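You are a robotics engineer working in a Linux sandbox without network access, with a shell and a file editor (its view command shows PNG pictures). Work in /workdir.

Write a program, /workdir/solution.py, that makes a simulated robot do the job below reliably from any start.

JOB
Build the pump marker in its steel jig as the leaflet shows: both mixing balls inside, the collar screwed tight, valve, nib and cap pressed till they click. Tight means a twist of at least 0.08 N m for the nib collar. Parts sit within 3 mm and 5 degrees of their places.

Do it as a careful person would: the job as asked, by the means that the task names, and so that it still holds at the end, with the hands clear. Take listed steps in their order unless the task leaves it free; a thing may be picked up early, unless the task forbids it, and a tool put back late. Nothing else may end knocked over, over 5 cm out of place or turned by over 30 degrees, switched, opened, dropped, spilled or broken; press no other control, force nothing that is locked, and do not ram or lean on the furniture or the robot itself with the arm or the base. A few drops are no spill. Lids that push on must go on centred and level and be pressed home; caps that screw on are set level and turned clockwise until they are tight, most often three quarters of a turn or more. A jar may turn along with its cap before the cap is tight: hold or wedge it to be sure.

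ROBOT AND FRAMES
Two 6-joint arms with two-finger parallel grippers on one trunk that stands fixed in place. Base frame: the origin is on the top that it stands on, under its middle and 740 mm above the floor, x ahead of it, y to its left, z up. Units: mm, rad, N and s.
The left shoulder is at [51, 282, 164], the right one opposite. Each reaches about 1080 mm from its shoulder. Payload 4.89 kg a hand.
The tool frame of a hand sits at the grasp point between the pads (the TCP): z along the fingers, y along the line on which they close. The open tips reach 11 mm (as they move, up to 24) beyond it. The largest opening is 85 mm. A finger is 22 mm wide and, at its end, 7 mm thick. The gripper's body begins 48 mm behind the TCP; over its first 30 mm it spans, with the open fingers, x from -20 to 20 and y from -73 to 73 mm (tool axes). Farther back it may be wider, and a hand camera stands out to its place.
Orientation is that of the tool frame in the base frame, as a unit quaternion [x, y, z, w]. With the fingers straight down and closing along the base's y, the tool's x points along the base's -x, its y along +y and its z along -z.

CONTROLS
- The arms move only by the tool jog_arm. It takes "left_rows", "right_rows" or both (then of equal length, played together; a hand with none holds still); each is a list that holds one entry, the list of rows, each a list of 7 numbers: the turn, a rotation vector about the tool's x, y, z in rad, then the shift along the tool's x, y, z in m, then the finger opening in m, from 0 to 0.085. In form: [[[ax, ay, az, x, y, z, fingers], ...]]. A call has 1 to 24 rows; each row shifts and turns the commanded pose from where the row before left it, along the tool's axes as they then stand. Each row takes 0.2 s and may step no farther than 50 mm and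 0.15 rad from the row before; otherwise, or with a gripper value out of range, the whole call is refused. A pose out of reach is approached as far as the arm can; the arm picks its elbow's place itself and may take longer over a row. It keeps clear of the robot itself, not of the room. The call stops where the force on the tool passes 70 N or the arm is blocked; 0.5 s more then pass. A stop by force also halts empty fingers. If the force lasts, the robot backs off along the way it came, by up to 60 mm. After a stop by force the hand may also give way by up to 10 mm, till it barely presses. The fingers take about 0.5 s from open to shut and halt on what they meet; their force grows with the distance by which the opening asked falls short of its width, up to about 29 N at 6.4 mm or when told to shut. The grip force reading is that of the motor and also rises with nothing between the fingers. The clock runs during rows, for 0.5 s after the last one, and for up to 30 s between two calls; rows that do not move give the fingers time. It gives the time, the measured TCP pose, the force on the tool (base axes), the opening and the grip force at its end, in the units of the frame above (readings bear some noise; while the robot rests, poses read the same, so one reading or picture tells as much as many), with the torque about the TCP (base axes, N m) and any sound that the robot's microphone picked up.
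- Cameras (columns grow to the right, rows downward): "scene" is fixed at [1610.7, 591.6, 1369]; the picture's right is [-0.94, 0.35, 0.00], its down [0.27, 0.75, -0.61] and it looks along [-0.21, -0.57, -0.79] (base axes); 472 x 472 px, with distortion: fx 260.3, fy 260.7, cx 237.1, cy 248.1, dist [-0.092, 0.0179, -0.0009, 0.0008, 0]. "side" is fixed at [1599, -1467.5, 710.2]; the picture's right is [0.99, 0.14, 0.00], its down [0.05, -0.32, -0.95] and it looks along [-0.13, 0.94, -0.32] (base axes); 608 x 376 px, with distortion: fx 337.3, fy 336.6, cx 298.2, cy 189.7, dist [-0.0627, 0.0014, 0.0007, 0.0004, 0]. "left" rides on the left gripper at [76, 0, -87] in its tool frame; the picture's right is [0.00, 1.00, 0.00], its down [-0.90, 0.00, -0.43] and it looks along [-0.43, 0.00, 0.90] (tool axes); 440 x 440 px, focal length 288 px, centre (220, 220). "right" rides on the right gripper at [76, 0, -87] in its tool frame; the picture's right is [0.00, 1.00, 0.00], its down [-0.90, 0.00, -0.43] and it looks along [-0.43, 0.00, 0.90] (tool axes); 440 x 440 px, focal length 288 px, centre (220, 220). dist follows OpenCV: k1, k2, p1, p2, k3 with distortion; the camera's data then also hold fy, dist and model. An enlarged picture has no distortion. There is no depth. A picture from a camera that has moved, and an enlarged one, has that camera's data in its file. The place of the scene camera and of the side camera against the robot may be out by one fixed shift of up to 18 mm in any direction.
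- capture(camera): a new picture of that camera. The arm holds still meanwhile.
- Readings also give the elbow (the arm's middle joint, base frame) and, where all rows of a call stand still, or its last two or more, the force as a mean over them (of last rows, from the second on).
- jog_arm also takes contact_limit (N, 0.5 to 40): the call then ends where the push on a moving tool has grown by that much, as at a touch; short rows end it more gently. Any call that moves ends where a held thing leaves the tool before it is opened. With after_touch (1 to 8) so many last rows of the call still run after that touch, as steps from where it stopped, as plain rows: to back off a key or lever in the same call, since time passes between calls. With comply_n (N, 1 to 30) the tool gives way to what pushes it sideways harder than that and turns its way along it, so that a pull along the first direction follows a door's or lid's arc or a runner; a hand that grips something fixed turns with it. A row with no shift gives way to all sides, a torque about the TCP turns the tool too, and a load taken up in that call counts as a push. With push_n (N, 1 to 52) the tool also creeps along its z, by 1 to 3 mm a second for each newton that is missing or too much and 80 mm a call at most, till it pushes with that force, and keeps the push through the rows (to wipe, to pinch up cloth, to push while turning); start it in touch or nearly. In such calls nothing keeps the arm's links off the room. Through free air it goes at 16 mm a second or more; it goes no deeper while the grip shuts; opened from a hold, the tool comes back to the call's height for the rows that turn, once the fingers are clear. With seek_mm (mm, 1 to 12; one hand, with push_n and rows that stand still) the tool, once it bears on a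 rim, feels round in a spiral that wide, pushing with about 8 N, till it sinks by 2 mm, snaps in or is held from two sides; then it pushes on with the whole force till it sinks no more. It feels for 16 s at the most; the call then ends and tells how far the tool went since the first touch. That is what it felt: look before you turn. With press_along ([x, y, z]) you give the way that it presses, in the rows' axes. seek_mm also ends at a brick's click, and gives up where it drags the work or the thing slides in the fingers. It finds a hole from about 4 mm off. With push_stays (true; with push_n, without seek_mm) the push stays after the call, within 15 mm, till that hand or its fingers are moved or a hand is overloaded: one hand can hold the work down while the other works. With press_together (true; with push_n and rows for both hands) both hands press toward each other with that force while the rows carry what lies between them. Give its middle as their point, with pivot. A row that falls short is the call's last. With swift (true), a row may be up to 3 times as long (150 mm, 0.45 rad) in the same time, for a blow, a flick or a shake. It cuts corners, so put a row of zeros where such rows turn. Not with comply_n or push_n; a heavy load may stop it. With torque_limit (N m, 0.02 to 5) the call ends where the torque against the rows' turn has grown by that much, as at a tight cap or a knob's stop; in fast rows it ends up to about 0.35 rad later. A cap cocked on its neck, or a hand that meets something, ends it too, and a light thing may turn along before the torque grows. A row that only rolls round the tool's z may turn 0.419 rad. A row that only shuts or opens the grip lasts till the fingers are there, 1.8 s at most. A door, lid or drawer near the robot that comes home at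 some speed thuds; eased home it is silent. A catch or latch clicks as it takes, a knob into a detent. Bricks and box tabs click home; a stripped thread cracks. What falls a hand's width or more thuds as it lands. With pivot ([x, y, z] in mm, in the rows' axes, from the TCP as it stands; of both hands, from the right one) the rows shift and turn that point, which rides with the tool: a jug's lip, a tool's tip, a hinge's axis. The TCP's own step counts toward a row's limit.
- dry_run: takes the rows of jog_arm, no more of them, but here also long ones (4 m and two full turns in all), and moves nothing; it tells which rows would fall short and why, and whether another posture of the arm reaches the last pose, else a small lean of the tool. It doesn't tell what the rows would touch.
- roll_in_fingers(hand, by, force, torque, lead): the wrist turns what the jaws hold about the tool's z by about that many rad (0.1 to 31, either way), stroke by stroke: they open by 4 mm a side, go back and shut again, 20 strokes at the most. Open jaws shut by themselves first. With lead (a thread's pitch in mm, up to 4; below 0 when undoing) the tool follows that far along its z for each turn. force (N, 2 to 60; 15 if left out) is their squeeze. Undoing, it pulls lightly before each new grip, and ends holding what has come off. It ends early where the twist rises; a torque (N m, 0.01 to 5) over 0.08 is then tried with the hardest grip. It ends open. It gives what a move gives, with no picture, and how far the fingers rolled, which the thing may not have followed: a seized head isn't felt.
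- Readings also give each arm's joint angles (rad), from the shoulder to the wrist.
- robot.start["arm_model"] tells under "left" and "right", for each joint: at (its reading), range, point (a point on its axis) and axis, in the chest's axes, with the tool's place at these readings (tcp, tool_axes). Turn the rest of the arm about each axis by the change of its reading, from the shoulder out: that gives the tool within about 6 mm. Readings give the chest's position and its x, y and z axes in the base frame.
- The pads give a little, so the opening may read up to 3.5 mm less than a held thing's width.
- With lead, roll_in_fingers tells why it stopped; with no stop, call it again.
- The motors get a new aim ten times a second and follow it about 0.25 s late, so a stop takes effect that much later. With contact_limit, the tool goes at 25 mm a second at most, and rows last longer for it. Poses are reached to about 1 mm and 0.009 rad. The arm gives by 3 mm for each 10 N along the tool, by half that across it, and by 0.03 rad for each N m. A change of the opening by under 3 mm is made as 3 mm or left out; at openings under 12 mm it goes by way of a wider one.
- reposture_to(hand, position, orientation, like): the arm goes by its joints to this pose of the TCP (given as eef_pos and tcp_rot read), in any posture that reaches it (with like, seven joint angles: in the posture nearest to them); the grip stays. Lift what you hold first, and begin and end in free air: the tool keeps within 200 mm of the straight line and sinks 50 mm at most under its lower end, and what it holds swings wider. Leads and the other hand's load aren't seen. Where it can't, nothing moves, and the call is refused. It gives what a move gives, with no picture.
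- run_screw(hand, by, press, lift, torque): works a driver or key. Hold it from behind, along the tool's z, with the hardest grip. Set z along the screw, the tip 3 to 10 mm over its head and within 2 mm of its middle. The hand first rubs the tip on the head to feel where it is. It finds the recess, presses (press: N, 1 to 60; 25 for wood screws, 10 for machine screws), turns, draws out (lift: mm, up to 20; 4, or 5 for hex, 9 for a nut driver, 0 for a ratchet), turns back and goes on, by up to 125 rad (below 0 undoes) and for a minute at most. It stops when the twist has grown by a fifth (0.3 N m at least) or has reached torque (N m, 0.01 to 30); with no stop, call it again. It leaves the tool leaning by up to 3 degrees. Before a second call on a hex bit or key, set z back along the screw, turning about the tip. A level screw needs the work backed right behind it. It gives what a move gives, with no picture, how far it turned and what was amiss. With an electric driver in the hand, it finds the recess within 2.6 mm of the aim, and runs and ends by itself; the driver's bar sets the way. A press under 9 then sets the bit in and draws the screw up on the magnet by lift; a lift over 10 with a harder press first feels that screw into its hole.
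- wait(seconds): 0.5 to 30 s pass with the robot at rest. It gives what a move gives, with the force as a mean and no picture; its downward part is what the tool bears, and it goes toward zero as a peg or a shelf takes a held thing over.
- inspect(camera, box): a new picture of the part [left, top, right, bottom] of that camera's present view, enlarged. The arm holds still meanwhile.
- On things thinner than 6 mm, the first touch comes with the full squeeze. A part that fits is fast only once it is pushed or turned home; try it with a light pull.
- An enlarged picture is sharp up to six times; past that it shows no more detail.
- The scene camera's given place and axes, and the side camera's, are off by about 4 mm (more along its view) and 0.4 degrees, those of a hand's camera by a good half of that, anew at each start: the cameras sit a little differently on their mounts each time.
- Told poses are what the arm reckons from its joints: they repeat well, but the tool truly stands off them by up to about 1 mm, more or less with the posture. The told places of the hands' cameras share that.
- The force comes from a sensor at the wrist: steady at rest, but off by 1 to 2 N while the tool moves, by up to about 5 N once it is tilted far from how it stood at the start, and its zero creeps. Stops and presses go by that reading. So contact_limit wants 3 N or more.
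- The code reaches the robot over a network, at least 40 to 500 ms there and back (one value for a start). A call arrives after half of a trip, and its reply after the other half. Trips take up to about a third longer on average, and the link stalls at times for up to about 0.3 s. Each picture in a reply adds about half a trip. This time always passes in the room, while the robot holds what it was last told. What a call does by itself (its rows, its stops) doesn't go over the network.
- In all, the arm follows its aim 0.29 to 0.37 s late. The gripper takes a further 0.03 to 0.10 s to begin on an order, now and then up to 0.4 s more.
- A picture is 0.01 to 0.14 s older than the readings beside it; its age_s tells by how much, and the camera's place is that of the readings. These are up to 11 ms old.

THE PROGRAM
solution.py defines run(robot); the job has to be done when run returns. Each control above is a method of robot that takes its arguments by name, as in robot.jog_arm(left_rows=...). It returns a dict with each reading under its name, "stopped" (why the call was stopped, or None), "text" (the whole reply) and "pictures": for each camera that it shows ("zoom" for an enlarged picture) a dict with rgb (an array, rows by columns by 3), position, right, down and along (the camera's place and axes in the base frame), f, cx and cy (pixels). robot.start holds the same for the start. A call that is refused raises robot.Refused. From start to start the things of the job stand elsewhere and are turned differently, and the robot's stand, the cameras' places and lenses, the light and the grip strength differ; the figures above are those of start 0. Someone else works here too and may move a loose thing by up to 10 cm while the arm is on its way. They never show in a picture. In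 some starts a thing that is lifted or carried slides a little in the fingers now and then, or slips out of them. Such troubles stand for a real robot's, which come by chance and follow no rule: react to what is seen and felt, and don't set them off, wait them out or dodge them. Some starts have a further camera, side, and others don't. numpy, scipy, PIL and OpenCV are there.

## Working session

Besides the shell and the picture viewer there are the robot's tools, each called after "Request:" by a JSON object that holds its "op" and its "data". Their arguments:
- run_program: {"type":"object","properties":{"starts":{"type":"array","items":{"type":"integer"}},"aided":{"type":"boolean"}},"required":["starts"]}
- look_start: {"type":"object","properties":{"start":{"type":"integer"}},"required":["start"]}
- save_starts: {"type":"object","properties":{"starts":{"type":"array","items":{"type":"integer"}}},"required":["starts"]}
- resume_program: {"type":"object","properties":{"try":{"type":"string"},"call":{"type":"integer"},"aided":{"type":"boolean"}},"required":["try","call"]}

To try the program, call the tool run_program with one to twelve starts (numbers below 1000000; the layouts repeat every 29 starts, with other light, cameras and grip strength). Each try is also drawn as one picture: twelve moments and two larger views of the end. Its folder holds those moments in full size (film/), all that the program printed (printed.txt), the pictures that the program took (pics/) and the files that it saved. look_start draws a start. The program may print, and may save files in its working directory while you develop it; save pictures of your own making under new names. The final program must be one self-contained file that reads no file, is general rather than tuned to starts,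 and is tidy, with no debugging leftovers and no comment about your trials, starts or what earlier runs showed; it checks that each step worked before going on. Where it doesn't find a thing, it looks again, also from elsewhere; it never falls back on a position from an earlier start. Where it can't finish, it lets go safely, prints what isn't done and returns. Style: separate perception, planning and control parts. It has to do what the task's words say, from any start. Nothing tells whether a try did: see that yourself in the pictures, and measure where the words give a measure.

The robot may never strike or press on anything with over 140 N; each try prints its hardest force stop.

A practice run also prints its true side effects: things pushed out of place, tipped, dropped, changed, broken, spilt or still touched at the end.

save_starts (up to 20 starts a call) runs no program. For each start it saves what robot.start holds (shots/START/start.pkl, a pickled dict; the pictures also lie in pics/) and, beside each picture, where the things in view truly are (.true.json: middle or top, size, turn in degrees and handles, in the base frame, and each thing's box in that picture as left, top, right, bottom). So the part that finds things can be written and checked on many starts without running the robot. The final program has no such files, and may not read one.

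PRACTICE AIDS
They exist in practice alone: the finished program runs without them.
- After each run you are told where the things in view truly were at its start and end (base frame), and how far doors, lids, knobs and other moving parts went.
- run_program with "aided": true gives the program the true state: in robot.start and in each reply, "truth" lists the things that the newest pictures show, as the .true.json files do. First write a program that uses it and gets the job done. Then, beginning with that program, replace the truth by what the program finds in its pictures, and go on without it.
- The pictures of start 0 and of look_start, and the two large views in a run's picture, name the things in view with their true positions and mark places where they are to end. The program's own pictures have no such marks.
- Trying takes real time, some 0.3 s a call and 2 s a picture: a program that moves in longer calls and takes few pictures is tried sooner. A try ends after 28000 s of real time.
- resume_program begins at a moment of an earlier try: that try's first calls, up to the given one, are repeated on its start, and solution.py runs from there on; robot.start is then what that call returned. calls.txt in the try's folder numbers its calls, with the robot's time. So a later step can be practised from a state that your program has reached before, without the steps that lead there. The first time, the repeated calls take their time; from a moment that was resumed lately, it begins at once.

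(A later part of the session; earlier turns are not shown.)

```bash
cd /workdir && cat src/26_calibrate.py src/28_measure.py src/40_arm.py src/45_grasp.py
```

```text
def calibrate(views, jig):
    """How the camera really sits on the hand, from views of the jig; also the jig as it then fits."""
    def moved(x):
        return jig.pose @ shift(x[6], x[7]) @ spin(x[8])

    x, shares = fit_edges([Sight(view, JIG) for view in views],
                          lambda x: [inverse(nudged(view.told, x)) @ moved(x) for view in views],
                          [3, 3, 3, 0.01, 0.01, 0.01, 5, 5, 0.05], [4, 3, 2, 1.5, 1, 0.7, 0.5, 0.3, 0.2, 0.2], samples=150)
    return nudged(np.eye(4), x), Thing(JIG, moved(x), float(np.mean(shares)))


def centred(shape, held):
    """A held part's pose (tool frame) as the flat pads leave it: its axis midway between them."""
    axis = held[:3, 2]
    return frame(aligning(axis, unit(axis * [1, 0, 1])) @ held[:3, :3], held[:3, 3] * [1, 0, 1])


def measure_held(shape, held, tool, stack, near, far, play=1.0):
    """Fits a held part and the things under it to a picture from the hand and one from the side.

    Returns the part's pose in the tool's frame, how far the stack stands off its known place, and the
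    shares of the part's edges that the two pictures bear out.
    """
    part, pivot = Thing(shape, tool @ held), shift(z=16)
    sights = [Sight(view, thing.shape, [other for other in [part] + stack if other is not thing])
              for thing in [part] + stack for view in (near, far)]

    def slipped(x):
        return nudged(pivot, x) @ inverse(pivot) @ held

    def place(x):
        eyes = inverse(near.pose), inverse(shift(*(x[6:9] + x[9:12])) @ far.pose)
        part.pose = tool @ slipped(x)
        return [eye @ pose for pose in [part.pose] + [shift(*x[6:9]) @ thing.pose for thing in stack] for eye in eyes]

    spread = [2.5 * play, 0.4, 2.5 * play, 0.015, 0.05 * play, 0.03, 1.5, 1.5, 1.0, 0.7, 0.7, 0.7]
    x, shares = fit_edges(sights, place, spread, [w for w in (4, 3, 2) if w <= 2 * play] + [1.5, 1, 0.6, 0.4, 0.25, 0.2],
                          samples=100)
    return slipped(x), x[6:9], shares


# ======================================================================================================
# Planning
# ======================================================================================================

ARM_ORIGIN = np.array([60.0, 420.0, 163.8])
UPPER_ARM, FOREARM, WRIST_ASIDE, WRIST_LINK, WRIST_TO_TCP = 425.0, 392.0, 134.0, 100.0, 242.2
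JOINT_RANGES = np.array([(-2.967, 2.967), (-1.658, 1.955), (0.035, 2.862), (-1.152, 4.765), (-2.967, 2.967),
                         (-3.054, 3.054)])
ARM_GAP = 5.0


def joints_for(pose):
    """The left arm's joint angles for a pose of its tool, or None where it is out of easy reach."""
    x, z = pose[:3, 0], pose[:3, 2]
    wrist = pose[:3, 3] - WRIST_TO_TCP * z - ARM_ORIGIN
    span = math.hypot(wrist[0], wrist[1])
    if span < 1.5 * WRIST_ASIDE:
        return None
    swing = bearing(wrist) + math.asin(WRIST_ASIDE / span)
    out, side = heading(swing), heading(swing + math.pi / 2)
    link = unit(np.cross(z, side))
    ahead, above = (wrist - WRIST_LINK * link) @ out, (wrist - WRIST_LINK * link)[2]
    cosine = (ahead ** 2 + above ** 2 - UPPER_ARM ** 2 - FOREARM ** 2) / (2 * UPPER_ARM * FOREARM)
    if abs(cosine) > 0.96 or abs(z @ side) > 0.95:
        return None
    elbow = math.acos(cosine)
    shoulder = math.atan2(ahead, above) - math.atan2(FOREARM * math.sin(elbow), UPPER_ARM + FOREARM * cosine)
    joints = np.array([-swing, shoulder, elbow, shoulder + elbow + math.atan2(link[2], link @ out),
                       math.pi / 2 + math.asin(z @ side), math.atan2(np.cross(link, x) @ z, -link @ x)])
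    return joints if np.all((joints > JOINT_RANGES[:, 0] + 0.1) & (joints < JOINT_RANGES[:, 1] - 0.1)) else None


def posture(joints):
    """The tool's pose at these joint angles, and balls (centres, radii) that cover the arm."""
    out, side = heading(-joints[0]), heading(math.pi / 2 - joints[0])
    bend, pitch = joints[1] + joints[2], joints[3] - joints[1] - joints[2]
    elbow = ARM_ORIGIN + UPPER_ARM * (math.sin(joints[1]) * out + math.cos(joints[1]) * UP)
    first = elbow + FOREARM * (math.sin(bend) * out + math.cos(bend) * UP)
    link = math.cos(pitch) * out + math.sin(pitch) * UP
    z = math.sin(joints[4]) * np.cross(side, link) - math.cos(joints[4]) * side
    x = turn(-z * joints[5]) @ -link
    second = first - WRIST_ASIDE * side
    wrist = second + WRIST_LINK * link
    limbs = [(ARM_ORIGIN - 138 * side, elbow - 138 * side, 46, 18), (elbow, first, 42, 14), (first, second, 44, 5),
             (second - 20 * link, wrist, 44, 5), (wrist - 20 * z, wrist + 90 * z, 44, 5)]
    centres, radii = join((np.linspace(a, b, count), np.full(count, radius)) for a, b, radius, count in limbs)
    return frame(np.column_stack([x, np.cross(z, x), z]), wrist + WRIST_TO_TCP * z), centres, radii


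@functools.lru_cache(maxsize=None)
def hand_points(opening):
    """Points on the hand (tool frame), each with the room that it wants beyond that of the fingertips."""
    fingers = [(box_points(low, high, 3.0 if high[2] > 0 else 6.0)) for low, high in finger_boxes(opening)]
    body = [box_points(low, high, 12.0) for low, high in BODY_BOXES]
    points = np.concatenate(fingers + body)
    return points, np.clip(0.1 * (tip_depth(opening) - 10 - points[:, 2]), 0, 8)


class World:
    """What is known of the things on the bench."""

    NEAR = 40.0
    RACK_FROM_BOARD = np.array([-125.0, 355.0, 260.0])

    def __init__(self):
        self.things = []
        self.rack = None

    def all(self, shape):
        return [thing for thing in self.things if thing.shape is shape]

    def one(self, shape):
        return next(iter(self.all(shape)), None)

    def without(self, thing):
        other = copy.copy(self)
        other.things = [kept for kept in self.things if kept is not thing]
        return other

    def distance(self, points, ignore=()):
        """How far each point is from the bench and the things on it (at most NEAR)."""
        nearest = np.minimum(points[..., 2], self.NEAR)
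        for thing in self.things:
            if thing not in ignore:
                near = np.abs(points - thing.position).max(axis=-1) < thing.shape.reach + self.NEAR
                if near.any():
                    nearest[near] = np.minimum(nearest[near], thing.distance(points[near]))
        return nearest

    def arm_room(self, joints):
        """How far the arm's links stay from the bench, the things and the rack of prints on the left."""
        _, centres, radii = posture(joints)
        nearest = centres[:, 2]
        for thing in self.things:
            nearest = np.minimum(nearest, thing.distance(centres))
        if self.rack is not None:
            x, y, z = (centres - self.rack).T
            nearest = np.minimum(nearest, np.maximum(np.maximum((np.abs(x) - y) / math.sqrt(2), -y), -z))
        return float((nearest - radii).min())

    def room(self, pose, opening, ignore=(), load=None):
        """The least gap round the hand and its load (points in the tool's frame); negative if out of reach."""
        joints = joints_for(pose)
        if joints is None or self.arm_room(joints) < ARM_GAP:
            return -1.0
        points, wanted = hand_points(round(opening))
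        gap = (self.distance(carry(pose, points), ignore) - wanted).min()
        return float(gap if load is None else min(gap, self.distance(carry(pose, load), ignore).min()))


def sweep(start, goal):
    """Poses from start to goal, evenly through the joint angles."""
    first, last = joints_for(start), joints_for(goal)
    if first is None or last is None:
        return None
    count = 1 + int(max(np.abs(last - first).max() / 0.11, apart(start, goal)[0] / 35))
    return [posture(first + (last - first) * k / count)[0] for k in range(1, count)] + [goal]


def straight(start, goal, step=15.0):
    distance, angle = apart(start, goal)
    count = 1 + int(max(distance / step, angle / 0.1))
    return [between(start, goal, k / count) for k in range(1, count + 1)]


def plan_route(world, start, goal, opening, load=None):
    """Poses that lead from start to goal, over the things where they are in the way; None if there are none."""
    def room(poses):
        return min(world.room(pose, opening, load=load) for pose in poses)

    def over(pose, level):
        return raised(pose, max(level - pose[2, 3], 0))

    middle = downward((520, 120, 330))
    for wanted in (25.0, 8.0):
        for level, by_middle in [(level, by) for by in (False, True) for level in (0, 90, 150, 210, 270, 340)]:
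            leave, arrive = over(start, level), over(goal, level)
            stops = [leave, middle, arrive] if by_middle else [leave, arrive]
            legs = [sweep(a, b) for a, b in zip(stops[:-1], stops[1:])]
            if any(leg is None for leg in legs):
                continue
            across = [pose for leg in legs for pose in leg]
            ends = room([start]), room([goal])
            allowed = [min(wanted, ends[0] - 0.5 + 0.15 * apart(start, pose)[0], ends[1] - 0.5 + 0.15 * apart(goal, pose)[0])
                       for pose in across]
            if (all(room([pose]) >= least for pose, least in zip(across, allowed))
                    and room(straight(start, leave)) >= min(ends[0] - 0.5, 3) and room(straight(arrive, goal)) >= min(ends[1] - 0.5, 3)):
                return [leave] + across + [goal]
    return None


def viewpoint(point, distance, yaw, slant):
    """A tool pose whose camera sees the point, clear of the fingers, from `slant` off the vertical."""
    inner = min(slant, 0.3)
    pose = downward((0, 0, 0), yaw) @ frame(turn([0, inner - slant, 0]))
    eye = CAMERA_MOUNT[:3, 3] + distance * np.array([-math.sin(inner), 0, math.cos(inner)])
    return shift(*(point - carry(pose, eye))) @ pose


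PARKED = downward((411.0, -321.0, 470.0), 1.4)


def watching(point):
    """Where the right hand stays to watch the point between its open fingers; its upper arm stays well back."""
    way = point - PARKED[:3, 3]
    eye_height = point[2] + (math.hypot(way[0], way[1]) + CAMERA_MOUNT[0, 3]) / math.tan(0.82)
    return downward((*PARKED[:2, 3], max(eye_height + CAMERA_MOUNT[2, 3], 280.0)), bearing(way))


LEAST_GAP = 1.0
LEAST_PLAY = 7.0
APPROACH = 90.0


@dataclass
class Goal:
    """Where a part is to come to rest, and from how far above that it may be let go."""
    pose: np.ndarray
    early: float = 0.0


@dataclass
class Move:
    """A pose of the tool at which it takes or leaves a part, and how far the fingers are open there."""
    pose: np.ndarray
    opening: float
    width: float
    cost: float = 0.0


@functools.lru_cache(maxsize=None)
def grips_at(shape, slant):
    """Ways to hold a shape with the fingers closing along its y axis and pointing `slant` off its -z axis.

    Gives the tool's axes in the shape's frame and, for each of its holds, the width, the places of the TCP and
    what each costs: the longer and the farther inside the pads the line of contact is, the less.
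    """
    along = np.array([-math.sin(slant), 0, -math.cos(slant)])
    axes = np.column_stack([np.cross([0, 1, 0], along), [0, 1, 0], along])
    step = max(1.0, shape.length / 24)
    tips = np.stack(np.meshgrid(np.arange(-16, 10, 1.0), [0.0], np.arange(-8, shape.length + 10, step)), -1).reshape(-1, 3)

    def inside(points, pad_tips):
        local = (points[None] - pad_tips[:, None]) @ axes
        return np.minimum(np.minimum(-local[..., 2], PAD_LENGTH + local[..., 2]), PAD_HALF_WIDTH - np.abs(local[..., 0]))

    grips = []
    for low, high, radius in shape.holds:
        heights = np.arange(low + 0.25, high, 0.5)
        depth = inside(np.outer(heights, UP), tips)
        tips_here, depth = tips[depth.max(axis=1) > 2.2], depth[depth.max(axis=1) > 2.2]
        places = tips_here - shape.foot - along * tip_depth(2 * radius)
        skin = (shape.skin(10.0)[0][None] - places[:, None]) @ axes
        good = np.min([box_distance(skin, *box).min(axis=1) for box in BODY_BOXES[:1] + finger_boxes(2 * radius)[3::4]], axis=0) > 4
        for bottom, top, wider, _ in shape.bands:
            if wider > radius + 0.1:
                half = math.sqrt(wider ** 2 - radius ** 2) + (6 if shape.six_sided else 0)
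                good &= inside(box_points((-half, 0, bottom), (half, 0, top), 1.5), tips_here).max(axis=1) < -0.8
        touching = depth > 0.7
        middle = touching @ heights / touching.sum(axis=1)
        off_centre = np.abs((np.outer(middle, UP) - tips_here) @ axes[:, 0])
        costs = (-0.12 * np.minimum(0.5 * touching.sum(axis=1), 16) - 0.5 * np.minimum(depth.max(axis=1), 5)
                 + 0.01 * np.abs(middle - shape.length / 2) + 0.03 * off_centre)
        grips.append((2 * radius, places[good], costs[good]))
    return axes, grips


@functools.lru_cache(maxsize=None)
def fingertip_points(width):
    """A few points on the fingertips (tool frame), both shut on this width and opened just enough to let go."""
    points = []
    for opening in (width, width + LEAST_PLAY):
        tip = tip_depth(opening)
        points += [(x, side * (opening / 2 + out), tip - back) for side in (-1, 1) for out in (0, 7)
                   for x, back in ((-11, 0), (-5.5, 0), (0, 0), (5.5, 0), (11, 0), (-11, 7), (11, 7))]
    return np.array(points)


def fingertip_gaps(world, axes, places, width, ignore=()):
    """The gap round the fingertips for many places of the TCP at once."""
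    return world.distance(places[:, None] + fingertip_points(width) @ axes.T, ignore).min(axis=1)


def awkwardness(world, pose):
    """What a pose of the tool costs for its tilt and the arm's posture; None where the arm can't take it."""
    joints = joints_for(pose)
    if joints is None or world.arm_room(joints) < ARM_GAP:
        return None
    return (0.8 * angle_between(pose[:3, 2], -UP) ** 2 + 6 * pose[2, 1] ** 2 + 1.5 * math.cos(joints[4]) ** 2
            + 0.1 * abs(joints[5]) + 0.5 * max(-pose[2, 0], 0))


def widest_opening(world, poses, width, ignore=()):
    """The widest useful opening that leaves room at all of these poses, or None."""
    def room(opening):
        return min(world.room(pose, opening, ignore) for pose in poses)

    least = room(width + LEAST_PLAY)
    if least < LEAST_GAP:
        return None
    return next((width + play for play in (18, 12) if room(width + play) >= min(least, 4) - 0.2), width + LEAST_PLAY)


def plan_release(world, shape, held, width, goals, ignore=()):
    """The handiest Move that leaves a held part (its pose in the tool's frame) at one of the goals, or None."""
    spins = np.arange(6) * math.pi / 3 if shape.six_sided else np.arange(24) * math.pi / 12 - bearing(inverse(held)[:3, 1])
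    options = [(awkwardness(world, pose), pose, goal.early) for goal in goals for angle in spins
               for pose in [goal.pose @ spin(angle) @ inverse(held)] if pose[2, 2] < 0.2]
    for cost, pose, early in sorted((option for option in options if option[0] is not None), key=lambda o: o[0])[:8]:
        for height in np.arange(0, early + 0.1, 1.0):
            at = raised(pose, height)
            if world.room(at, width, ignore) >= LEAST_GAP:
                ways = [at, raised(at, 15), raised(at, 45), at @ shift(z=-20), at @ shift(z=-50)]
                opening = widest_opening(world, ways, width, ignore)
                if opening is not None:
                    return Move(at, opening, width, cost)
    return None


def grasp_options(world, part, goals):
    """Yields (cost, kind, tool pose, width) for the best few grasps from each direction."""
    shape, others = part.shape, [part]
    uppermost = bearing(part.pose[2, :3]) if abs(part.axis[2]) < 0.99 else 0.0
    for slant in np.radians(np.arange(0, 181, 15)):
        axes, grips = grips_at(shape, slant)
        for width, places, costs in grips:
            late = np.full(len(places), np.inf)
            for goal, angle in [(goal, angle) for goal in goals for angle in (0, math.pi)]:
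                end = goal.pose @ spin(angle)
                if (end[:3, :3] @ axes)[2, 2] < 0.1:
                    for height in np.linspace(goal.early, 0, 4):
                        gaps = fingertip_gaps(world, end[:3, :3] @ axes, carry(raised(end, height), places), width, others)
                        cost = 0.3 * height + 0.8 * angle_between((end[:3, :3] @ axes)[:, 2], -UP) ** 2
                        late = np.where(gaps >= LEAST_GAP + 0.3, np.minimum(late, cost + 0.3 * np.maximum(3 - gaps, 0)), late)
            places, costs = places[np.isfinite(late)], (costs + late)[np.isfinite(late)]
            for angle in uppermost + np.arange(24) * math.pi / 12 if len(places) else ():
                start = part.pose @ spin(angle)
                turned = start[:3, :3] @ axes
                if turned[2, 2] > -0.45 or abs(turned[2, 1]) > 0.55:
                    continue
                gaps = fingertip_gaps(world, turned, carry(start, places), width, others)
                total = np.where(gaps >= LEAST_GAP + 0.3, costs + 0.4 * np.maximum(2.5 - gaps, 0), np.inf)
                for k in [k for k in np.argsort(total)[:3] if np.isfinite(total[k])]:
                    for camera_under in (False, True):
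                        pose = frame(turned, carry(start, places[k])) @ spin(math.pi * camera_under)
                        extra = awkwardness(world, pose)
                        if extra is not None:
                            view = 0.8 * math.sin(slant) * camera_under
                            yield total[k] + extra + view, (slant, camera_under, width), pose, width


def plan_grasp(world, part, goals):
    """The best Move that takes the part so that it can be left at one of the goals, or None."""
    found, tried = [], collections.Counter()
    for cost, kind, pose, width in sorted(grasp_options(world, part, goals), key=lambda option: option[0]):
        if len(found) >= 20 or any(cost > move.cost for move in found):
            break
        if tried[kind] >= 4 or world.room(pose, width, [part]) < LEAST_GAP:
            continue
        ways = [pose @ shift(z=-back) for back in (0, 8, 20, 40, 65, APPROACH)]
        opening = widest_opening(world, ways, width)
        if opening is None or min(world.room(raised(pose, up), width, [part]) for up in (10, 30, 60)) < LEAST_GAP:
            continue
        release = plan_release(world, part.shape, inverse(pose) @ part.pose, width, goals, [part])
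        tried[kind] += 1
        if release is not None:
            aside = world.room(raised(pose, 5), width + LEAST_PLAY, [part])
            leaving = release.cost - 0.8 * angle_between(release.pose[:3, 2], -UP) ** 2
            found.append(Move(pose, opening, width, cost + leaving + 0.3 * max(6 - aside, 0)))
    return min(found, key=lambda move: move.cost, default=None)
```

```bash
cd /workdir && cat src/47_regrasp.py src/50_control.py src/55_camera.py; echo -------; cat exp_common.py; echo ------; cat t4.py; echo -----; cat t6.py; echo -----; cat t7.py; echo ----; cat devlib.py dev.py
```

```text
def free_spots(world):
    """Level places on and round the board, the roomiest first."""
    board = world.one(BOARD)
    x, y = np.meshgrid(np.arange(-60, 121, 15.0), np.arange(-240, 181, 15.0))
    spots = np.c_[x.ravel(), y.ravel(), np.zeros(x.size)] + board.position
    spots[:, 2] = ground_level(board, spots)
    border = np.abs(box_distance(carry(inverse(board.pose), spots)[:, :2], BOARD.corners[0, :2], BOARD.corners[2, :2]))
    room = 1.3 * border
    for thing in world.things:
        if thing.shape is not BOARD:
            tall = thing.shape is LEAFLET or thing.position[2] > 45
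            room = np.minimum(room, thing.distance(spots + 10 * UP) * (0.55 if tall else 1))
    room = np.minimum(room, 85) - 0.06 * np.linalg.norm(spots - board.position - [20, -20, 0], axis=1)
    chosen = []
    for spot in spots[np.argsort(-room)]:
        if len(chosen) < 3 and all(np.linalg.norm(spot - other) > 60 for other in chosen):
            chosen.append(spot)
    return chosen


def rests_at(shape, spot, tilts):
    """Goals that lay a shape down at this spot, pointing in various directions."""
    return [Goal(frame(rotation, spot - UP * (shape.skin(1.5)[0] @ rotation.T)[:, 2].min()), 2.0)
            for tilt in tilts for towards in np.radians([0, -90, 180, 90, -45, -135, 45, 135])
            for rotation in [tipped(tilt, towards)]]


def plan_regrasp(world, part, goals):
    """A grasp and a place to lay the part down so that it can then be taken to the goals; None if there is none."""
    shape, rest_of_it = part.shape, world.without(part)
    lying = [tilt for tilt in shape.rests if abs(tilt - math.pi / 2) < 0.4 + 0.1 * (shape is VALVE)]
    fallback = None
    for spot in free_spots(rest_of_it)[:2]:
        for rest in rests_at(shape, spot, lying[:1]):
            if plan_grasp(rest_of_it, Thing(shape, rest.pose), goals) is not None:
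                grasp = plan_grasp(world, part, [rest])
                if grasp is not None:
                    return grasp, rest
    for rest in rests_at(shape, free_spots(rest_of_it)[0], lying[::-1]):
        grasp = plan_grasp(world, part, [rest])
        if grasp is not None:
            return grasp, rest
    return fallback


# ======================================================================================================
# Control
# ======================================================================================================

class Trouble(Exception):
    """A step that did not work."""


class Hand:
    """Moves one hand and keeps track of where it is and where it is told to be."""

    ROWS_PER_CALL = 24

    def __init__(self, robot, side):
        self.robot, self.side = robot, side
        self._note(robot.start)
        self.aim, self.opening = self.pose, min(self.width, 85.0)

    def _note(self, reply):
        self.reply = reply
        self.pose = frame(Rotation.from_quat(reply[self.side + "_tcp_rot"]).as_matrix(), reply[self.side + "_eef_pos"])
        self.force = np.array(reply[self.side + "_contact_force"], float)
        self.torque = np.array(reply[self.side + "_ft_torque"], float)
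        self.width = float(reply[self.side + "_grip_width"])

    def jog(self, steps, **options):
        """Plays steps (each a pose in the axes that the step before left); tells why it stopped, if it did."""
        rows = [[float(v) for v in (*turn_vector(step), *step[:3, 3] / 1000, self.opening / 1000)] for step in steps]
        self._note(self.robot.jog_arm(**{self.side + "_rows": [rows]}, **options))
        for step in steps:
            self.aim = self.aim @ frame(turn(turn_vector(step)), step[:3, 3])
        distance, angle = apart(self.aim, self.pose)
        if self.reply["stopped"] or "push_n" in options or distance > 12 or angle > 0.1:
            self.aim = self.pose
        elif distance < 2 and np.linalg.norm(self.force) < 4:
            self.aim = between(self.aim, self.pose, 0.25)
        return self.reply["stopped"]

    def follow(self, poses, step=40.0, **options):
        """Goes through the poses in straight lines, `step` mm to a row at most; tells why it stopped, if it did."""
        steps, at = [], self.aim
        for pose in poses:
            distance, angle = apart(at, pose)
            count = math.ceil(max(distance / step, angle / 0.14) - 1e-4)
            stations = [between(at, pose, k / max(count, 1)) for k in range(count + 1)]
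            steps += [inverse(a) @ b for a, b in zip(stations[:-1], stations[1:])]
            at = stations[-1]
        for first in range(0, len(steps), self.ROWS_PER_CALL):
            stopped = self.jog(steps[first:first + self.ROWS_PER_CALL], **options)
            if stopped:
                return stopped
        return None

    def grip(self, opening):
        self.opening = float(np.clip(opening, 0, 85))
        self.jog([np.eye(4)] * 3)
        return self.width

    def rest(self):
        self._note(self.robot.wait(seconds=0.5))
        return self.force


class Camera:
    """Takes pictures with the camera on a hand."""

    def __init__(self, hand, hands, lens):
        self.hand, self.hands = hand, hands
        self.correction = np.eye(4)
        self.f, self.size = float(lens["f"]), lens["rgb"].shape[0]

    def view(self, box=None):
        robot, side = self.hand.robot, self.hand.side
        if box is None:
            picture = robot.capture(camera=side)["pictures"][side]
        else:
            picture = robot.inspect(camera=side, box=[int(edge) for edge in box])["pictures"]["zoom"]
        self.hand.pose = View(picture).told @ inverse(CAMERA_MOUNT)
        return View(picture, self.correction, [(hand.pose, hand.width) for hand in self.hands])

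    def view_of(self, point, radius):
        """An enlarged picture of what lies within `radius` of the point."""
        local = carry(inverse(self.hand.pose @ CAMERA_MOUNT @ self.correction), point)
        half = int(np.clip(self.f * radius * np.linalg.norm(local) / local[2] ** 2, self.size / 12 + 1, self.size / 2))
        corner = np.clip(np.round(self.size / 2 + self.f * local[:2] / local[2] - half), 0, self.size - 2 * half)
        return self.view([*corner, *(corner + 2 * half)])
-------

exec(open('/workdir/devlib.py').read())
def go(H,W,goal,load=None):
    route=plan_route(W,H.aim,goal,H.opening,load)
    if route is None: LOG('no route',goal[:3,3]); route=[goal]
    s=H.follow(route)
    if s: LOG('stopped',s)
def truth(robot):
    T={}
    for t in robot.start['truth']+robot.capture(camera='scene')['truth']:
        if shape_of(t) is not None: T[(t['name'],tuple(np.round(np.array(t['centre'])/8)))]=t
    return list(T.values())
def calibrate(H,W,C,jig):
    views=[]
    for yaw in (0,math.pi/2,-math.pi/2):
        for slant in (0.0,0.5):
            go(H,W,viewpoint(jig.position,240,yaw,slant)); views.append(C.view_of(jig.position,65))
    sights=[Sight(v,JIG) for v in views]; T0=jig.pose
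    def place(x):
        K=nudged(np.eye(4),x[:6]); T=T0@shift(x[6],x[7],0)@spin(x[8])
        return [inverse(v.told@K)@T for v in views]
    x,sh=fit_edges(sights,place,[3,3,3,.01,.01,.01,2,2,.05],[3,2,1.5,1,.7,.5,.3,.2,.2],samples=150)
    C.correction=nudged(np.eye(4),x[:6]); jig.pose=T0@shift(x[6],x[7],0)@spin(x[8])
    LOG('calib',x[:3],x[3:6]*1000,x[6:],np.array(sh))
def locate(H,W,C,th,tilt=None):
    views=[]
    for yaw,slant in ((0,0.),(0.8,0.5),(-0.8,.5)):
        go(H,W,viewpoint(th.position,250 if th.shape is not BARREL else 280,yaw,slant)); views.append(C.view_of(th.position,th.shape.reach+12))
    best=None; sights=[Sight(v,th.shape) for v in views]
    for T0 in ([frame(tipped(tilt,az),th.position) for az in np.arange(12)*math.pi/6] if tilt else [th.pose]):
        x,sh=fit_edges(sights,lambda x:[inverse(v.pose)@nudged(T0,x) for v in views],[2,2,2,.2,.2,.1] if tilt else [2,2,2,.01,.01,.1],[2,1.5,1,.6,.4,.2,.2],samples=40)
        if best is None or np.mean(sh)>best[0]: best=(np.mean(sh),nudged(T0,x))
    LOG(th.shape.name,th.position,'->',best[1][:3,3],best[1][:3,2],best[0])
    th.pose=best[1]
def world_from(T):
    W=World()
    for t in T:
        S=shape_of(t); yaw=math.radians(t['yaw'])
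        if S is BOARD: P=shift(*t['centre'][:2])@spin(yaw-math.pi/2)
        elif S is LEAFLET: P=shift(*t['centre'][:2])@spin(yaw-math.pi/2)@shift(95)
        else: P=frame(turn(UP*yaw),t['centre'])
        th=Thing(S,P); th.tilt=math.radians(t['tilt']) if t['tilt']>5 else None; W.things.append(th)
    W.rack=W.one(BOARD).position+W.RACK_FROM_BOARD
    return W
def save(W,C,name):
    pickle.dump(([(t.shape.name,t.pose) for t in W.things],C.correction,W.rack),open('/workdir/v/'+name+'.pkl','wb'))
def load(robot,name):
    L,K,rack=pickle.load(open('/workdir/v/'+name+'.pkl','rb'))
    W=World(); W.things=[Thing(SHAPES[n],P) for n,P in L]; W.rack=rack
    H=Hand(robot,'left'); C=Camera.__new__(Camera); C.hand=H; C.correction=K; C.f=287.8; C.size=440
    return H,W,C
def st(H,tag=''):
    t=H.reply['text']; extra=[l for l in t.split('\n') if not l.startswith(('left_','right_','chest','time'))]
    LOG(tag,H.pose[:3,3],'F',H.force,'T',H.torque,'w',H.width,H.reply['left_grasp_force'],extra)
def tr(robot,*names):
    r=robot.capture(camera='scene')
    LOG('   truth',[(t['name'].split()[-1],t['centre'],t['yaw'],t['tilt']) for t in r['truth'] if t['name'].split()[-1] in names])
def tool_for(shape,width,slant,tx,tz,flip=False,az=0.0):
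    z=np.array([-math.sin(slant),0,-math.cos(slant)]); y=np.array([0,-1. if flip else 1.,0])
    P=frame(np.column_stack([np.cross(y,z),y,z]),np.array([tx,0,tz])-shape.foot-z*tip_depth(width))
    return spin(az)@P
def nearest_yaw(P,want=0.0,period=2*math.pi/6):
    pass
def pick(H,W,th,G,width,back=60):
    P=th.pose@G
    LOG('room',W.room(P,width+10,ignore=[th]))
    H.grip(width+12)
    go(H,W,P@shift(z=-back)); H.settle(P@shift(z=-back))
    s=H.follow([P],step=15); H.settle(P); st(H,'at')
    H.grip(0); st(H,'gripped')
    held=inverse(H.pose)@th.pose; W.things.remove(th)
    H.follow([raised(H.aim,60)],step=15); st(H,'lifted')
    return held
def show(C,shape,held,name,radius=None):
    v=C.view_of((C.hand.pose@held)[:3,3],radius or shape.reach+8)
    im=draw(v,shape,v.told@inverse(CAMERA_MOUNT)@held)
    cv2.imwrite(name+'.png',im[...,::-1]); return v
def descend(H,depth,step,limit=5,tag='down'):
    s=H.follow([raised(H.aim,-depth)],step=step,contact_limit=limit); st(H,tag); return s
def st(H,tag=''):
    t=H.reply['text']; extra=[l[:110] for l in t.split('\n') if not l.startswith(('left','right_','chest','time'))]
    LOG(tag,H.pose[:3,3],'F',H.force,'T',H.torque,'w',H.width,H.reply['left_grasp_force'],extra)
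def take(H,W,C,part,goals):
    m=plan_grasp(W,part,goals); H.grip(m.opening)
    pre=m.pose@shift(z=-APPROACH); go(H,W,pre); H.settle(pre)
    v=C.view_of(part.position,part.shape.reach+10); T0=part.pose
    x,sh=fit_edges([Sight(v,part.shape)],lambda x:[inverse(v.pose)@shift(x[0],x[1],0)@T0],[2,2],[1.5,1,.6,.4,.2,.2])
    part.pose=shift(x[0],x[1],0)@T0; P=shift(x[0],x[1],0)@m.pose; LOG(part.shape.name,'pre-look',x,sh[0])
    H.follow([P@shift(z=-15)],step=20); H.settle(P@shift(z=-15)); H.follow([P],step=5,contact_limit=5); st(H,'at')
    H.grip(0); st(H,'gripped')
    held=inverse(H.pose)@part.pose; W.things.remove(part)
    H.follow([raised(H.aim,60)],step=15); st(H,'lifted')
    return held,m.width
def inhand(H,C,shape,held,name):
    v=C.view_of((H.pose@held)[:3,3],shape.reach+8); L=inverse(CAMERA_MOUNT@C.correction)
    x,sh=fit_edges([Sight(v,shape)],lambda x:[L@nudged(held,x)],[1,1,1,.03,.03,.03],[1.5,1,.6,.4,.2,.2],samples=100)
    new=nudged(held,x); LOG('inhand',x[:3],np.degrees(x[3:]),sh[0],'y',held[1,3],new[1,3])
    cv2.imwrite(name+'.png',draw(v,shape,v.told@inverse(CAMERA_MOUNT)@new)[...,::-1]); return new
def leave(H,W,C,part,held,width,goals,extra=10):
    shape=part.shape; load=carry(held,shape.skin()[0])
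    r=plan_release(W,shape,held,width,goals); over=raised(r.pose,35)
    go(H,W,over,load); H.settle(over)
    held=inhand(H,C,shape,held,'h_'+shape.name)
    B=W.one(BARREL) or W.one(JIG); v=C.view_of(goals[0].pose[:3,3]-UP*shape.length/2,45)
    cv2.imwrite('o_'+shape.name+'.png',draw(v,B.shape,B.pose)[...,::-1])
    r=plan_release(W,shape,held,width,goals)
    H.follow([raised(r.pose,20)]); H.settle(raised(r.pose,20))
    if extra is None: H.follow([r.pose],step=5)
    else: descend(H,20+extra,2,4)
    LOG(shape.name,'foot',(H.pose@held)[2,3]-shape.length/2)
    H.grip(r.opening); st(H,'released'); H.follow([H.aim@shift(z=-50)],step=15)
    part.pose=goals[0].pose; W.things.append(part)
def press(H,W,xy,top,n=26,fmax=55):
    H.grip(0); P=downward((*xy,top+24+15),-0.7); go(H,W,P); H.settle(P); H.rest(); st(H,'zero')
    descend(H,35,2,4); out=[]
    for i in range(n):
        H.follow([raised(H.aim,-1.5)]); h=[l for l in H.reply['text'].split('\n') if 'heard' in l or 'stopped' in l]
        out.append('%.1f/%.0f%s'%(H.pose[2,3]-tip_depth(0),H.force[2],h or ''))
        if H.force[2]>fmax: break
    LOG('press',' '.join(out)); H.follow([raised(H.aim,60)])
def refind(robot,H,W,C,part):
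    t=[t for t in robot.capture(camera='scene')['truth'] if shape_of(t) is part.shape]
    if not t: return
    t=t[0]
    if np.linalg.norm(part.position-t['centre'])>3:
        part.pose=frame(turn(UP*math.radians(t['yaw'])),t['centre']); H.grip(85)
        locate(H,W,C,part,math.radians(t['tilt']) if t['tilt']>5 else None)

def load(robot,name):
    L,K,rack=pickle.load(open('/workdir/v/'+name+'.pkl','rb'))
    W=World(); W.things=[Thing(SHAPES[n],P) for n,P in L if n in SHAPES]; W.rack=rack
    H=Hand(robot,'left'); R=Hand(robot,'right'); lens=dict(f=287.8,rgb=np.zeros((440,440)))
    C=Camera(H,[H,R],lens); C.correction=K; C2=Camera(R,[H,R],lens); jig=W.one(JIG)
    R.follow([watching(jig.position+UP*110)]); W.things.append(Thing(OTHER_HAND,R.pose)); C.side=C2
    stack=[t for t in W.things if np.linalg.norm(t.position[:2]-jig.position[:2])<5]
    v=C2.view_of(jig.position+UP*40,80)
    x,sh=fit_edges([Sight(v,t.shape,[o for o in stack if o is not t]) for t in stack],lambda x:[inverse(v.pose@shift(*x))@t.pose for t in stack],[4,4,4],[5,3,2,1.5,1,.6,.4,.3],samples=120)
    C2.correction=shift(*x); LOG('side cal',x,np.array(sh))
    return H,W,C
def leave(H,W,C,part,held,width,goals,extra=10):
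    shape=part.shape; held=centred(shape,held); load=carry(held,shape.skin()[0]); jig=W.one(JIG)
    stack=[t for t in W.things if np.linalg.norm(t.position[:2]-jig.position[:2])<5 and (t is not jig or shape is BARREL)]
    top=max(t.position[2]+t.shape.length/2 for t in stack); above=top-(goals[0].pose[2,3]-shape.length/2)
    off=np.zeros(3)
    for k,hover in enumerate((22,6,6)):
        r=plan_release(W,shape,held,width,[Goal(raised(g.pose,0),g.early) for g in goals]); rest=r.pose
        rest=raised(rest,goals[0].pose[2,3]-(rest@held)[2,3])
        over=shift(off[0],off[1],above+hover)@rest
        if k==0: go(H,W,over,load)
        else: H.follow([over],step=10)
        H.settle(over)
        mid=goals[0].pose[:3,3]*[1,1,0]+UP*(top+(hover+shape.length-25)/2); rad=(hover+shape.length+25)/2+8
        near=C.view_of(mid,rad); far=C.side.view_of(mid,rad)
        old=held; held,off,sh=measure_held(shape,held,H.pose,stack,near,far)
        P=H.pose@held; foot=P[:3,3]-P[:3,2]*shape.length/2
        LOG(' fit',held[:3,3]-old[:3,3],math.degrees(angle_between(held[:3,2],old[:3,2])),'stack',off,'foot-axis',(foot-off-jig.position)[:2],'tilt',np.degrees(P[:2,2]),np.array(sh))
        if k==2:
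            for v,n in ((near,'a'),(far,'b')):
                im=draw(v,shape,P if v is near else shift(*-off)@P)
                for t in stack: im=draw(v,t.shape,shift(*off)@t.pose if v is near else t.pose,[o for o in stack if o is not t],im,(0,255,255))
                cv2.imwrite('h_%s%s.png'%(shape.name,n),im[...,::-1])
    descend(H,above+hover+extra,1.5,4)
    LOG(shape.name,'foot',(H.pose@held)[2,3]-shape.length/2-off[2])
    H.grip(r.opening); st(H,'released'); H.follow([H.aim@shift(z=-50)],step=15)
    part.pose=goals[0].pose; W.things.append(part)
def side(C,W,name,z=120):
    v=C.side.view_of(W.one(JIG).position*[1,1,0]+UP*z,45); cv2.imwrite('s_'+name+'.png',v.rgb[...,::-1])
------
exec(open('dev.py').read())
cv2.setNumThreads(1)
starts=[int(a) for a in sys.argv[1:]] or range(116,145)
for s in starts:
    L,D=load_data(s); V=[v for t,v in D if t in('survey','leaflet')]
    t0=time.time(); tone=bench_tone(V); P=[Paints(v,tone) for v in V]; l=Plan(P).leaflet()
    for p in P: p.explain(l)
    jig=search(JIG,P[:8],None,[])[0]; ij=[i for i,t in enumerate(L) if shape_of(t) is JIG][0]
    jig.pose=shift(*jig.position[:2],15)@spin(bearing(jig.pose[:,0]))
    K,jig=calibrate([v for t,v in D if t[0]==ij],jig)
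    for t,v in D: v.pose=v.told@K
    P=[Paints(v,tone) for v in V]; plan=Plan(P); b,*rings=plan.board(); l=plan.leaflet()
    out='%d jig %.2f %.1f'%(s,jig.score,np.linalg.norm(jig.position-L[ij]['centre']))
    t=[t for t in L if shape_of(t) is LEAFLET][0]; T=shift(*t['centre'][:2])@spin(math.radians(t['yaw']-90))@shift(95)
    out+=' leaf %s'%((inverse(T)@l.pose)[:2,3].round())
    for p in P:
        for th in rings+[l,jig]: p.explain(th)
    P=P[:8]; others=[jig]; crops=[]
    for S in (BARREL,CAP,VALVE,COLLAR,NIB):
        C=search(S,P,b,others); tr=[t for t in L if shape_of(t) is S]
        err=lambda th:min(np.linalg.norm(th.position-t['centre']) for t in tr)
        good=[c for c in C if err(c)<8]; bad=[c for c in C if err(c)>=8]
        out+=' | %s '%S.name[:3]+' '.join('%.2f(%.0f,%.0f)'%(c.score,err(c),(math.degrees(angle_between(c.axis,UP))-tr[0]['tilt'])*(S is not BALL)) for c in good[:len(tr)])+(' x%.2f'%bad[0].score if bad else '')
        for c in C[:len(tr)]:
            others.append(c)
            if S is not BALL:
                for p in P: p.explain(c)
    pickle.dump((K,[(t.shape.name,t.pose) for t in [b,l]+rings+others],[(c.pose,0,err(c)) for c in C]),open('v/s%d.pkl'%s,'wb'))
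    print(out,flush=True)
-----
exec(open('dev.py').read())
cv2.setNumThreads(1)
for s in [int(a) for a in sys.argv[1:]]:
    L,D=load_data(s); K,things,C=pickle.load(open('v/s%d.pkl'%s,'rb')); SHAPES['ring']=RING
    for t,v in D: v.pose=v.told@K
    V=[v for t,v in D if t=='survey']; tone=bench_tone(V); P=[Paints(v,tone) for v in V]
    T=[Thing(SHAPES[n],p) for n,p in things if n!='ball']
    for p in P:
        for th in T: p.explain(th)
    T+=search_balls(P,T[0]); out=str(s); t0=time.time()
    for th in T[5:]:
        i=min([i for i,t in enumerate(L) if shape_of(t) is th.shape],key=lambda i:np.linalg.norm(th.position-L[i]['centre']))
        W=[v for g,v in D if g[0]==i]
        if len(W)>3:
            a=unit(th.axis*[1,1,0]+[1e-3,0,0]); d=lambda v:unit(v.eye-th.position)
            W=list({max(W,key=lambda v:d(v)[2]),max(W,key=lambda v:d(v)@a),min(W,key=lambda v:d(v)@a)})
        if not W: out+=' | -'; continue
        f,m=closer_fit(th,W,[o for o in T[2:] if o is not th]); th.pose=f.pose
        e=np.linalg.norm(f.position-L[i]['centre']); a=(math.degrees(angle_between(f.axis,UP))-L[i]['tilt'])*(th.shape is not BALL)
        out+=' |%s%d %.2f'%(th.shape.name[:3],len(W),f.score)+(' m%.2f'%m if th.shape in (NIB,CAP,VALVE,COLLAR) else '')+(' E%.1f'%e if e>1.5 else '')+(' A%.0f'%a if abs(a)>1.5 else '')
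    pickle.dump([(t.shape.name,t.pose) for t in T],open('v/f%d.pkl'%s,'wb'))
    print(out,'%.0fs'%(time.time()-t0))
-----
exec(open('dev.py').read())
cv2.setNumThreads(1); SHAPES['ring']=RING
STEPS=[(BARREL,6,8),(BALL,101,6),(BALL,101,6),(VALVE,100.5,1.5),(COLLAR,97.6,3),(NIB,122,3),(CAP,111.5,8)]
FINAL={BARREL:6,VALVE:92.8,COLLAR:91.5,NIB:120.8,CAP:110.5}
def world(s):
    W=World(); W.things=[Thing(SHAPES[n],p) for n,p in pickle.load(open('v/f%d.pkl'%s,'rb'))]
    if s==125: W.things.append(Thing(BALL,shift(246,184,6)))
    if s==144: W.things.append(Thing(BALL,shift(191,232,6)))
    for t in W.things:
        if isinstance(t.shape,Shape) and t.shape is not RING:
            sk=carry(t.pose,t.shape.skin(1.5)[0]); t.pose=raised(t.pose,np.clip((ground_level(W.one(BOARD),sk)-sk[:,2]).max(),-2,2))
    W.rack=W.one(BOARD).position+W.RACK_FROM_BOARD
    W.things.append(Thing(OTHER_HAND,watching(W.one(JIG).position+UP*110))); return W
if __name__=='__main__':
  for s in [int(a) for a in sys.argv[1:]]:
    W=world(s); jig=W.one(JIG); out=str(s); t0=time.time()
    for S,foot,early in STEPS:
        part=W.one(S); goal=Goal(jig.pose@shift(z=foot+S.length/2-15),early)
        m=plan_grasp(W,part,[goal])
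        for k in range(3):
            if m is not None or S is BALL: break
            t1=time.time(); rg=plan_regrasp(W,part,[goal])
            if rg is None: break
            r=plan_release(W,S,inverse(rg[0].pose)@part.pose,rg[0].width,[rg[1]],[part]); part.pose=rg[1].pose
            out+=' |RE %.0f/%.0f t%.0f az%.0f %s %.0fs'%(math.degrees(angle_between(rg[0].pose[:3,2],-UP)),math.degrees(angle_between(r.pose[:3,2],-UP)),math.degrees(angle_between(part.axis,UP)),math.degrees(bearing(part.axis)),(part.position-W.one(BOARD).position).round(),time.time()-t1)
            m=plan_grasp(W,part,[goal])
        if m is None: out+=' |%s NONE t%.0f %s'%(S.name[:3],math.degrees(angle_between(part.axis,UP)),part.position.round())
        else:
            r=plan_release(W,S,inverse(m.pose)@part.pose,m.width,[goal],[part])
            out+=' |%s %.0f/%.0f'%(S.name[:3],math.degrees(angle_between(m.pose[:3,2],-UP)),math.degrees(angle_between(r.pose[:3,2],-UP)))
        W.things.remove(part)
        if S is not BALL: W.things.append(Thing(S,jig.pose@shift(z=FINAL[S]+S.length/2-15)))
    print(out,'%.0fs'%(time.time()-t0),flush=True)
----

import pickle,time
SHAPES={'jig':JIG,'barrel':BARREL,'ball':BALL,'valve':VALVE,'collar':COLLAR,'nib':NIB,'cap':CAP,'board':BOARD,'leaflet':LEAFLET}
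def shape_of(t): return SHAPES.get(t['name'].split()[-1])
def draw(view,shape,pose,hidden=(),im=None,col=(255,255,0)):
    im=view.rgb.copy() if im is None else im
    _,px,_=Sight(view,shape,hidden).outline(inverse(view.pose)@pose,max(0.8,3*(inverse(view.pose)@pose)[2,3]/view.f))
    for u in px: cv2.circle(im,(int(u[0]*16),int(u[1]*16)),10,col,-1,cv2.LINE_AA,4)
    return im
def LOG(*a):
    with open('log.txt','a') as f: print(*[np.round(x,2).tolist() if isinstance(x,(np.ndarray,float,np.floating)) else x for x in a],file=f)
def load_data(start):
    import glob
    L,data,T=pickle.load(open(sorted(glob.glob('/workdir/runs/*_start%d/data.pkl'%start))[-1],'rb')); out=[]
    for tag,png,told,f,c,hands in data:
        v=View(dict(rgb=cv2.imdecode(png,1),right=told[:3,0],down=told[:3,1],along=told[:3,2],position=told[:3,3],f=f,cx=c[0]+.5,cy=c[1]+.5),hands=hands)
        out.append((tag,v))
    return L,out
import glob,pickle,json,sys,time,os
for _f in sorted(glob.glob('/workdir/src/*.py')): exec(compile(open(_f).read(),_f,'exec'))
from mont import mont
np.set_printoptions(suppress=True,precision=3,linewidth=200)
exec(open('/workdir/devlib.py').read())
```

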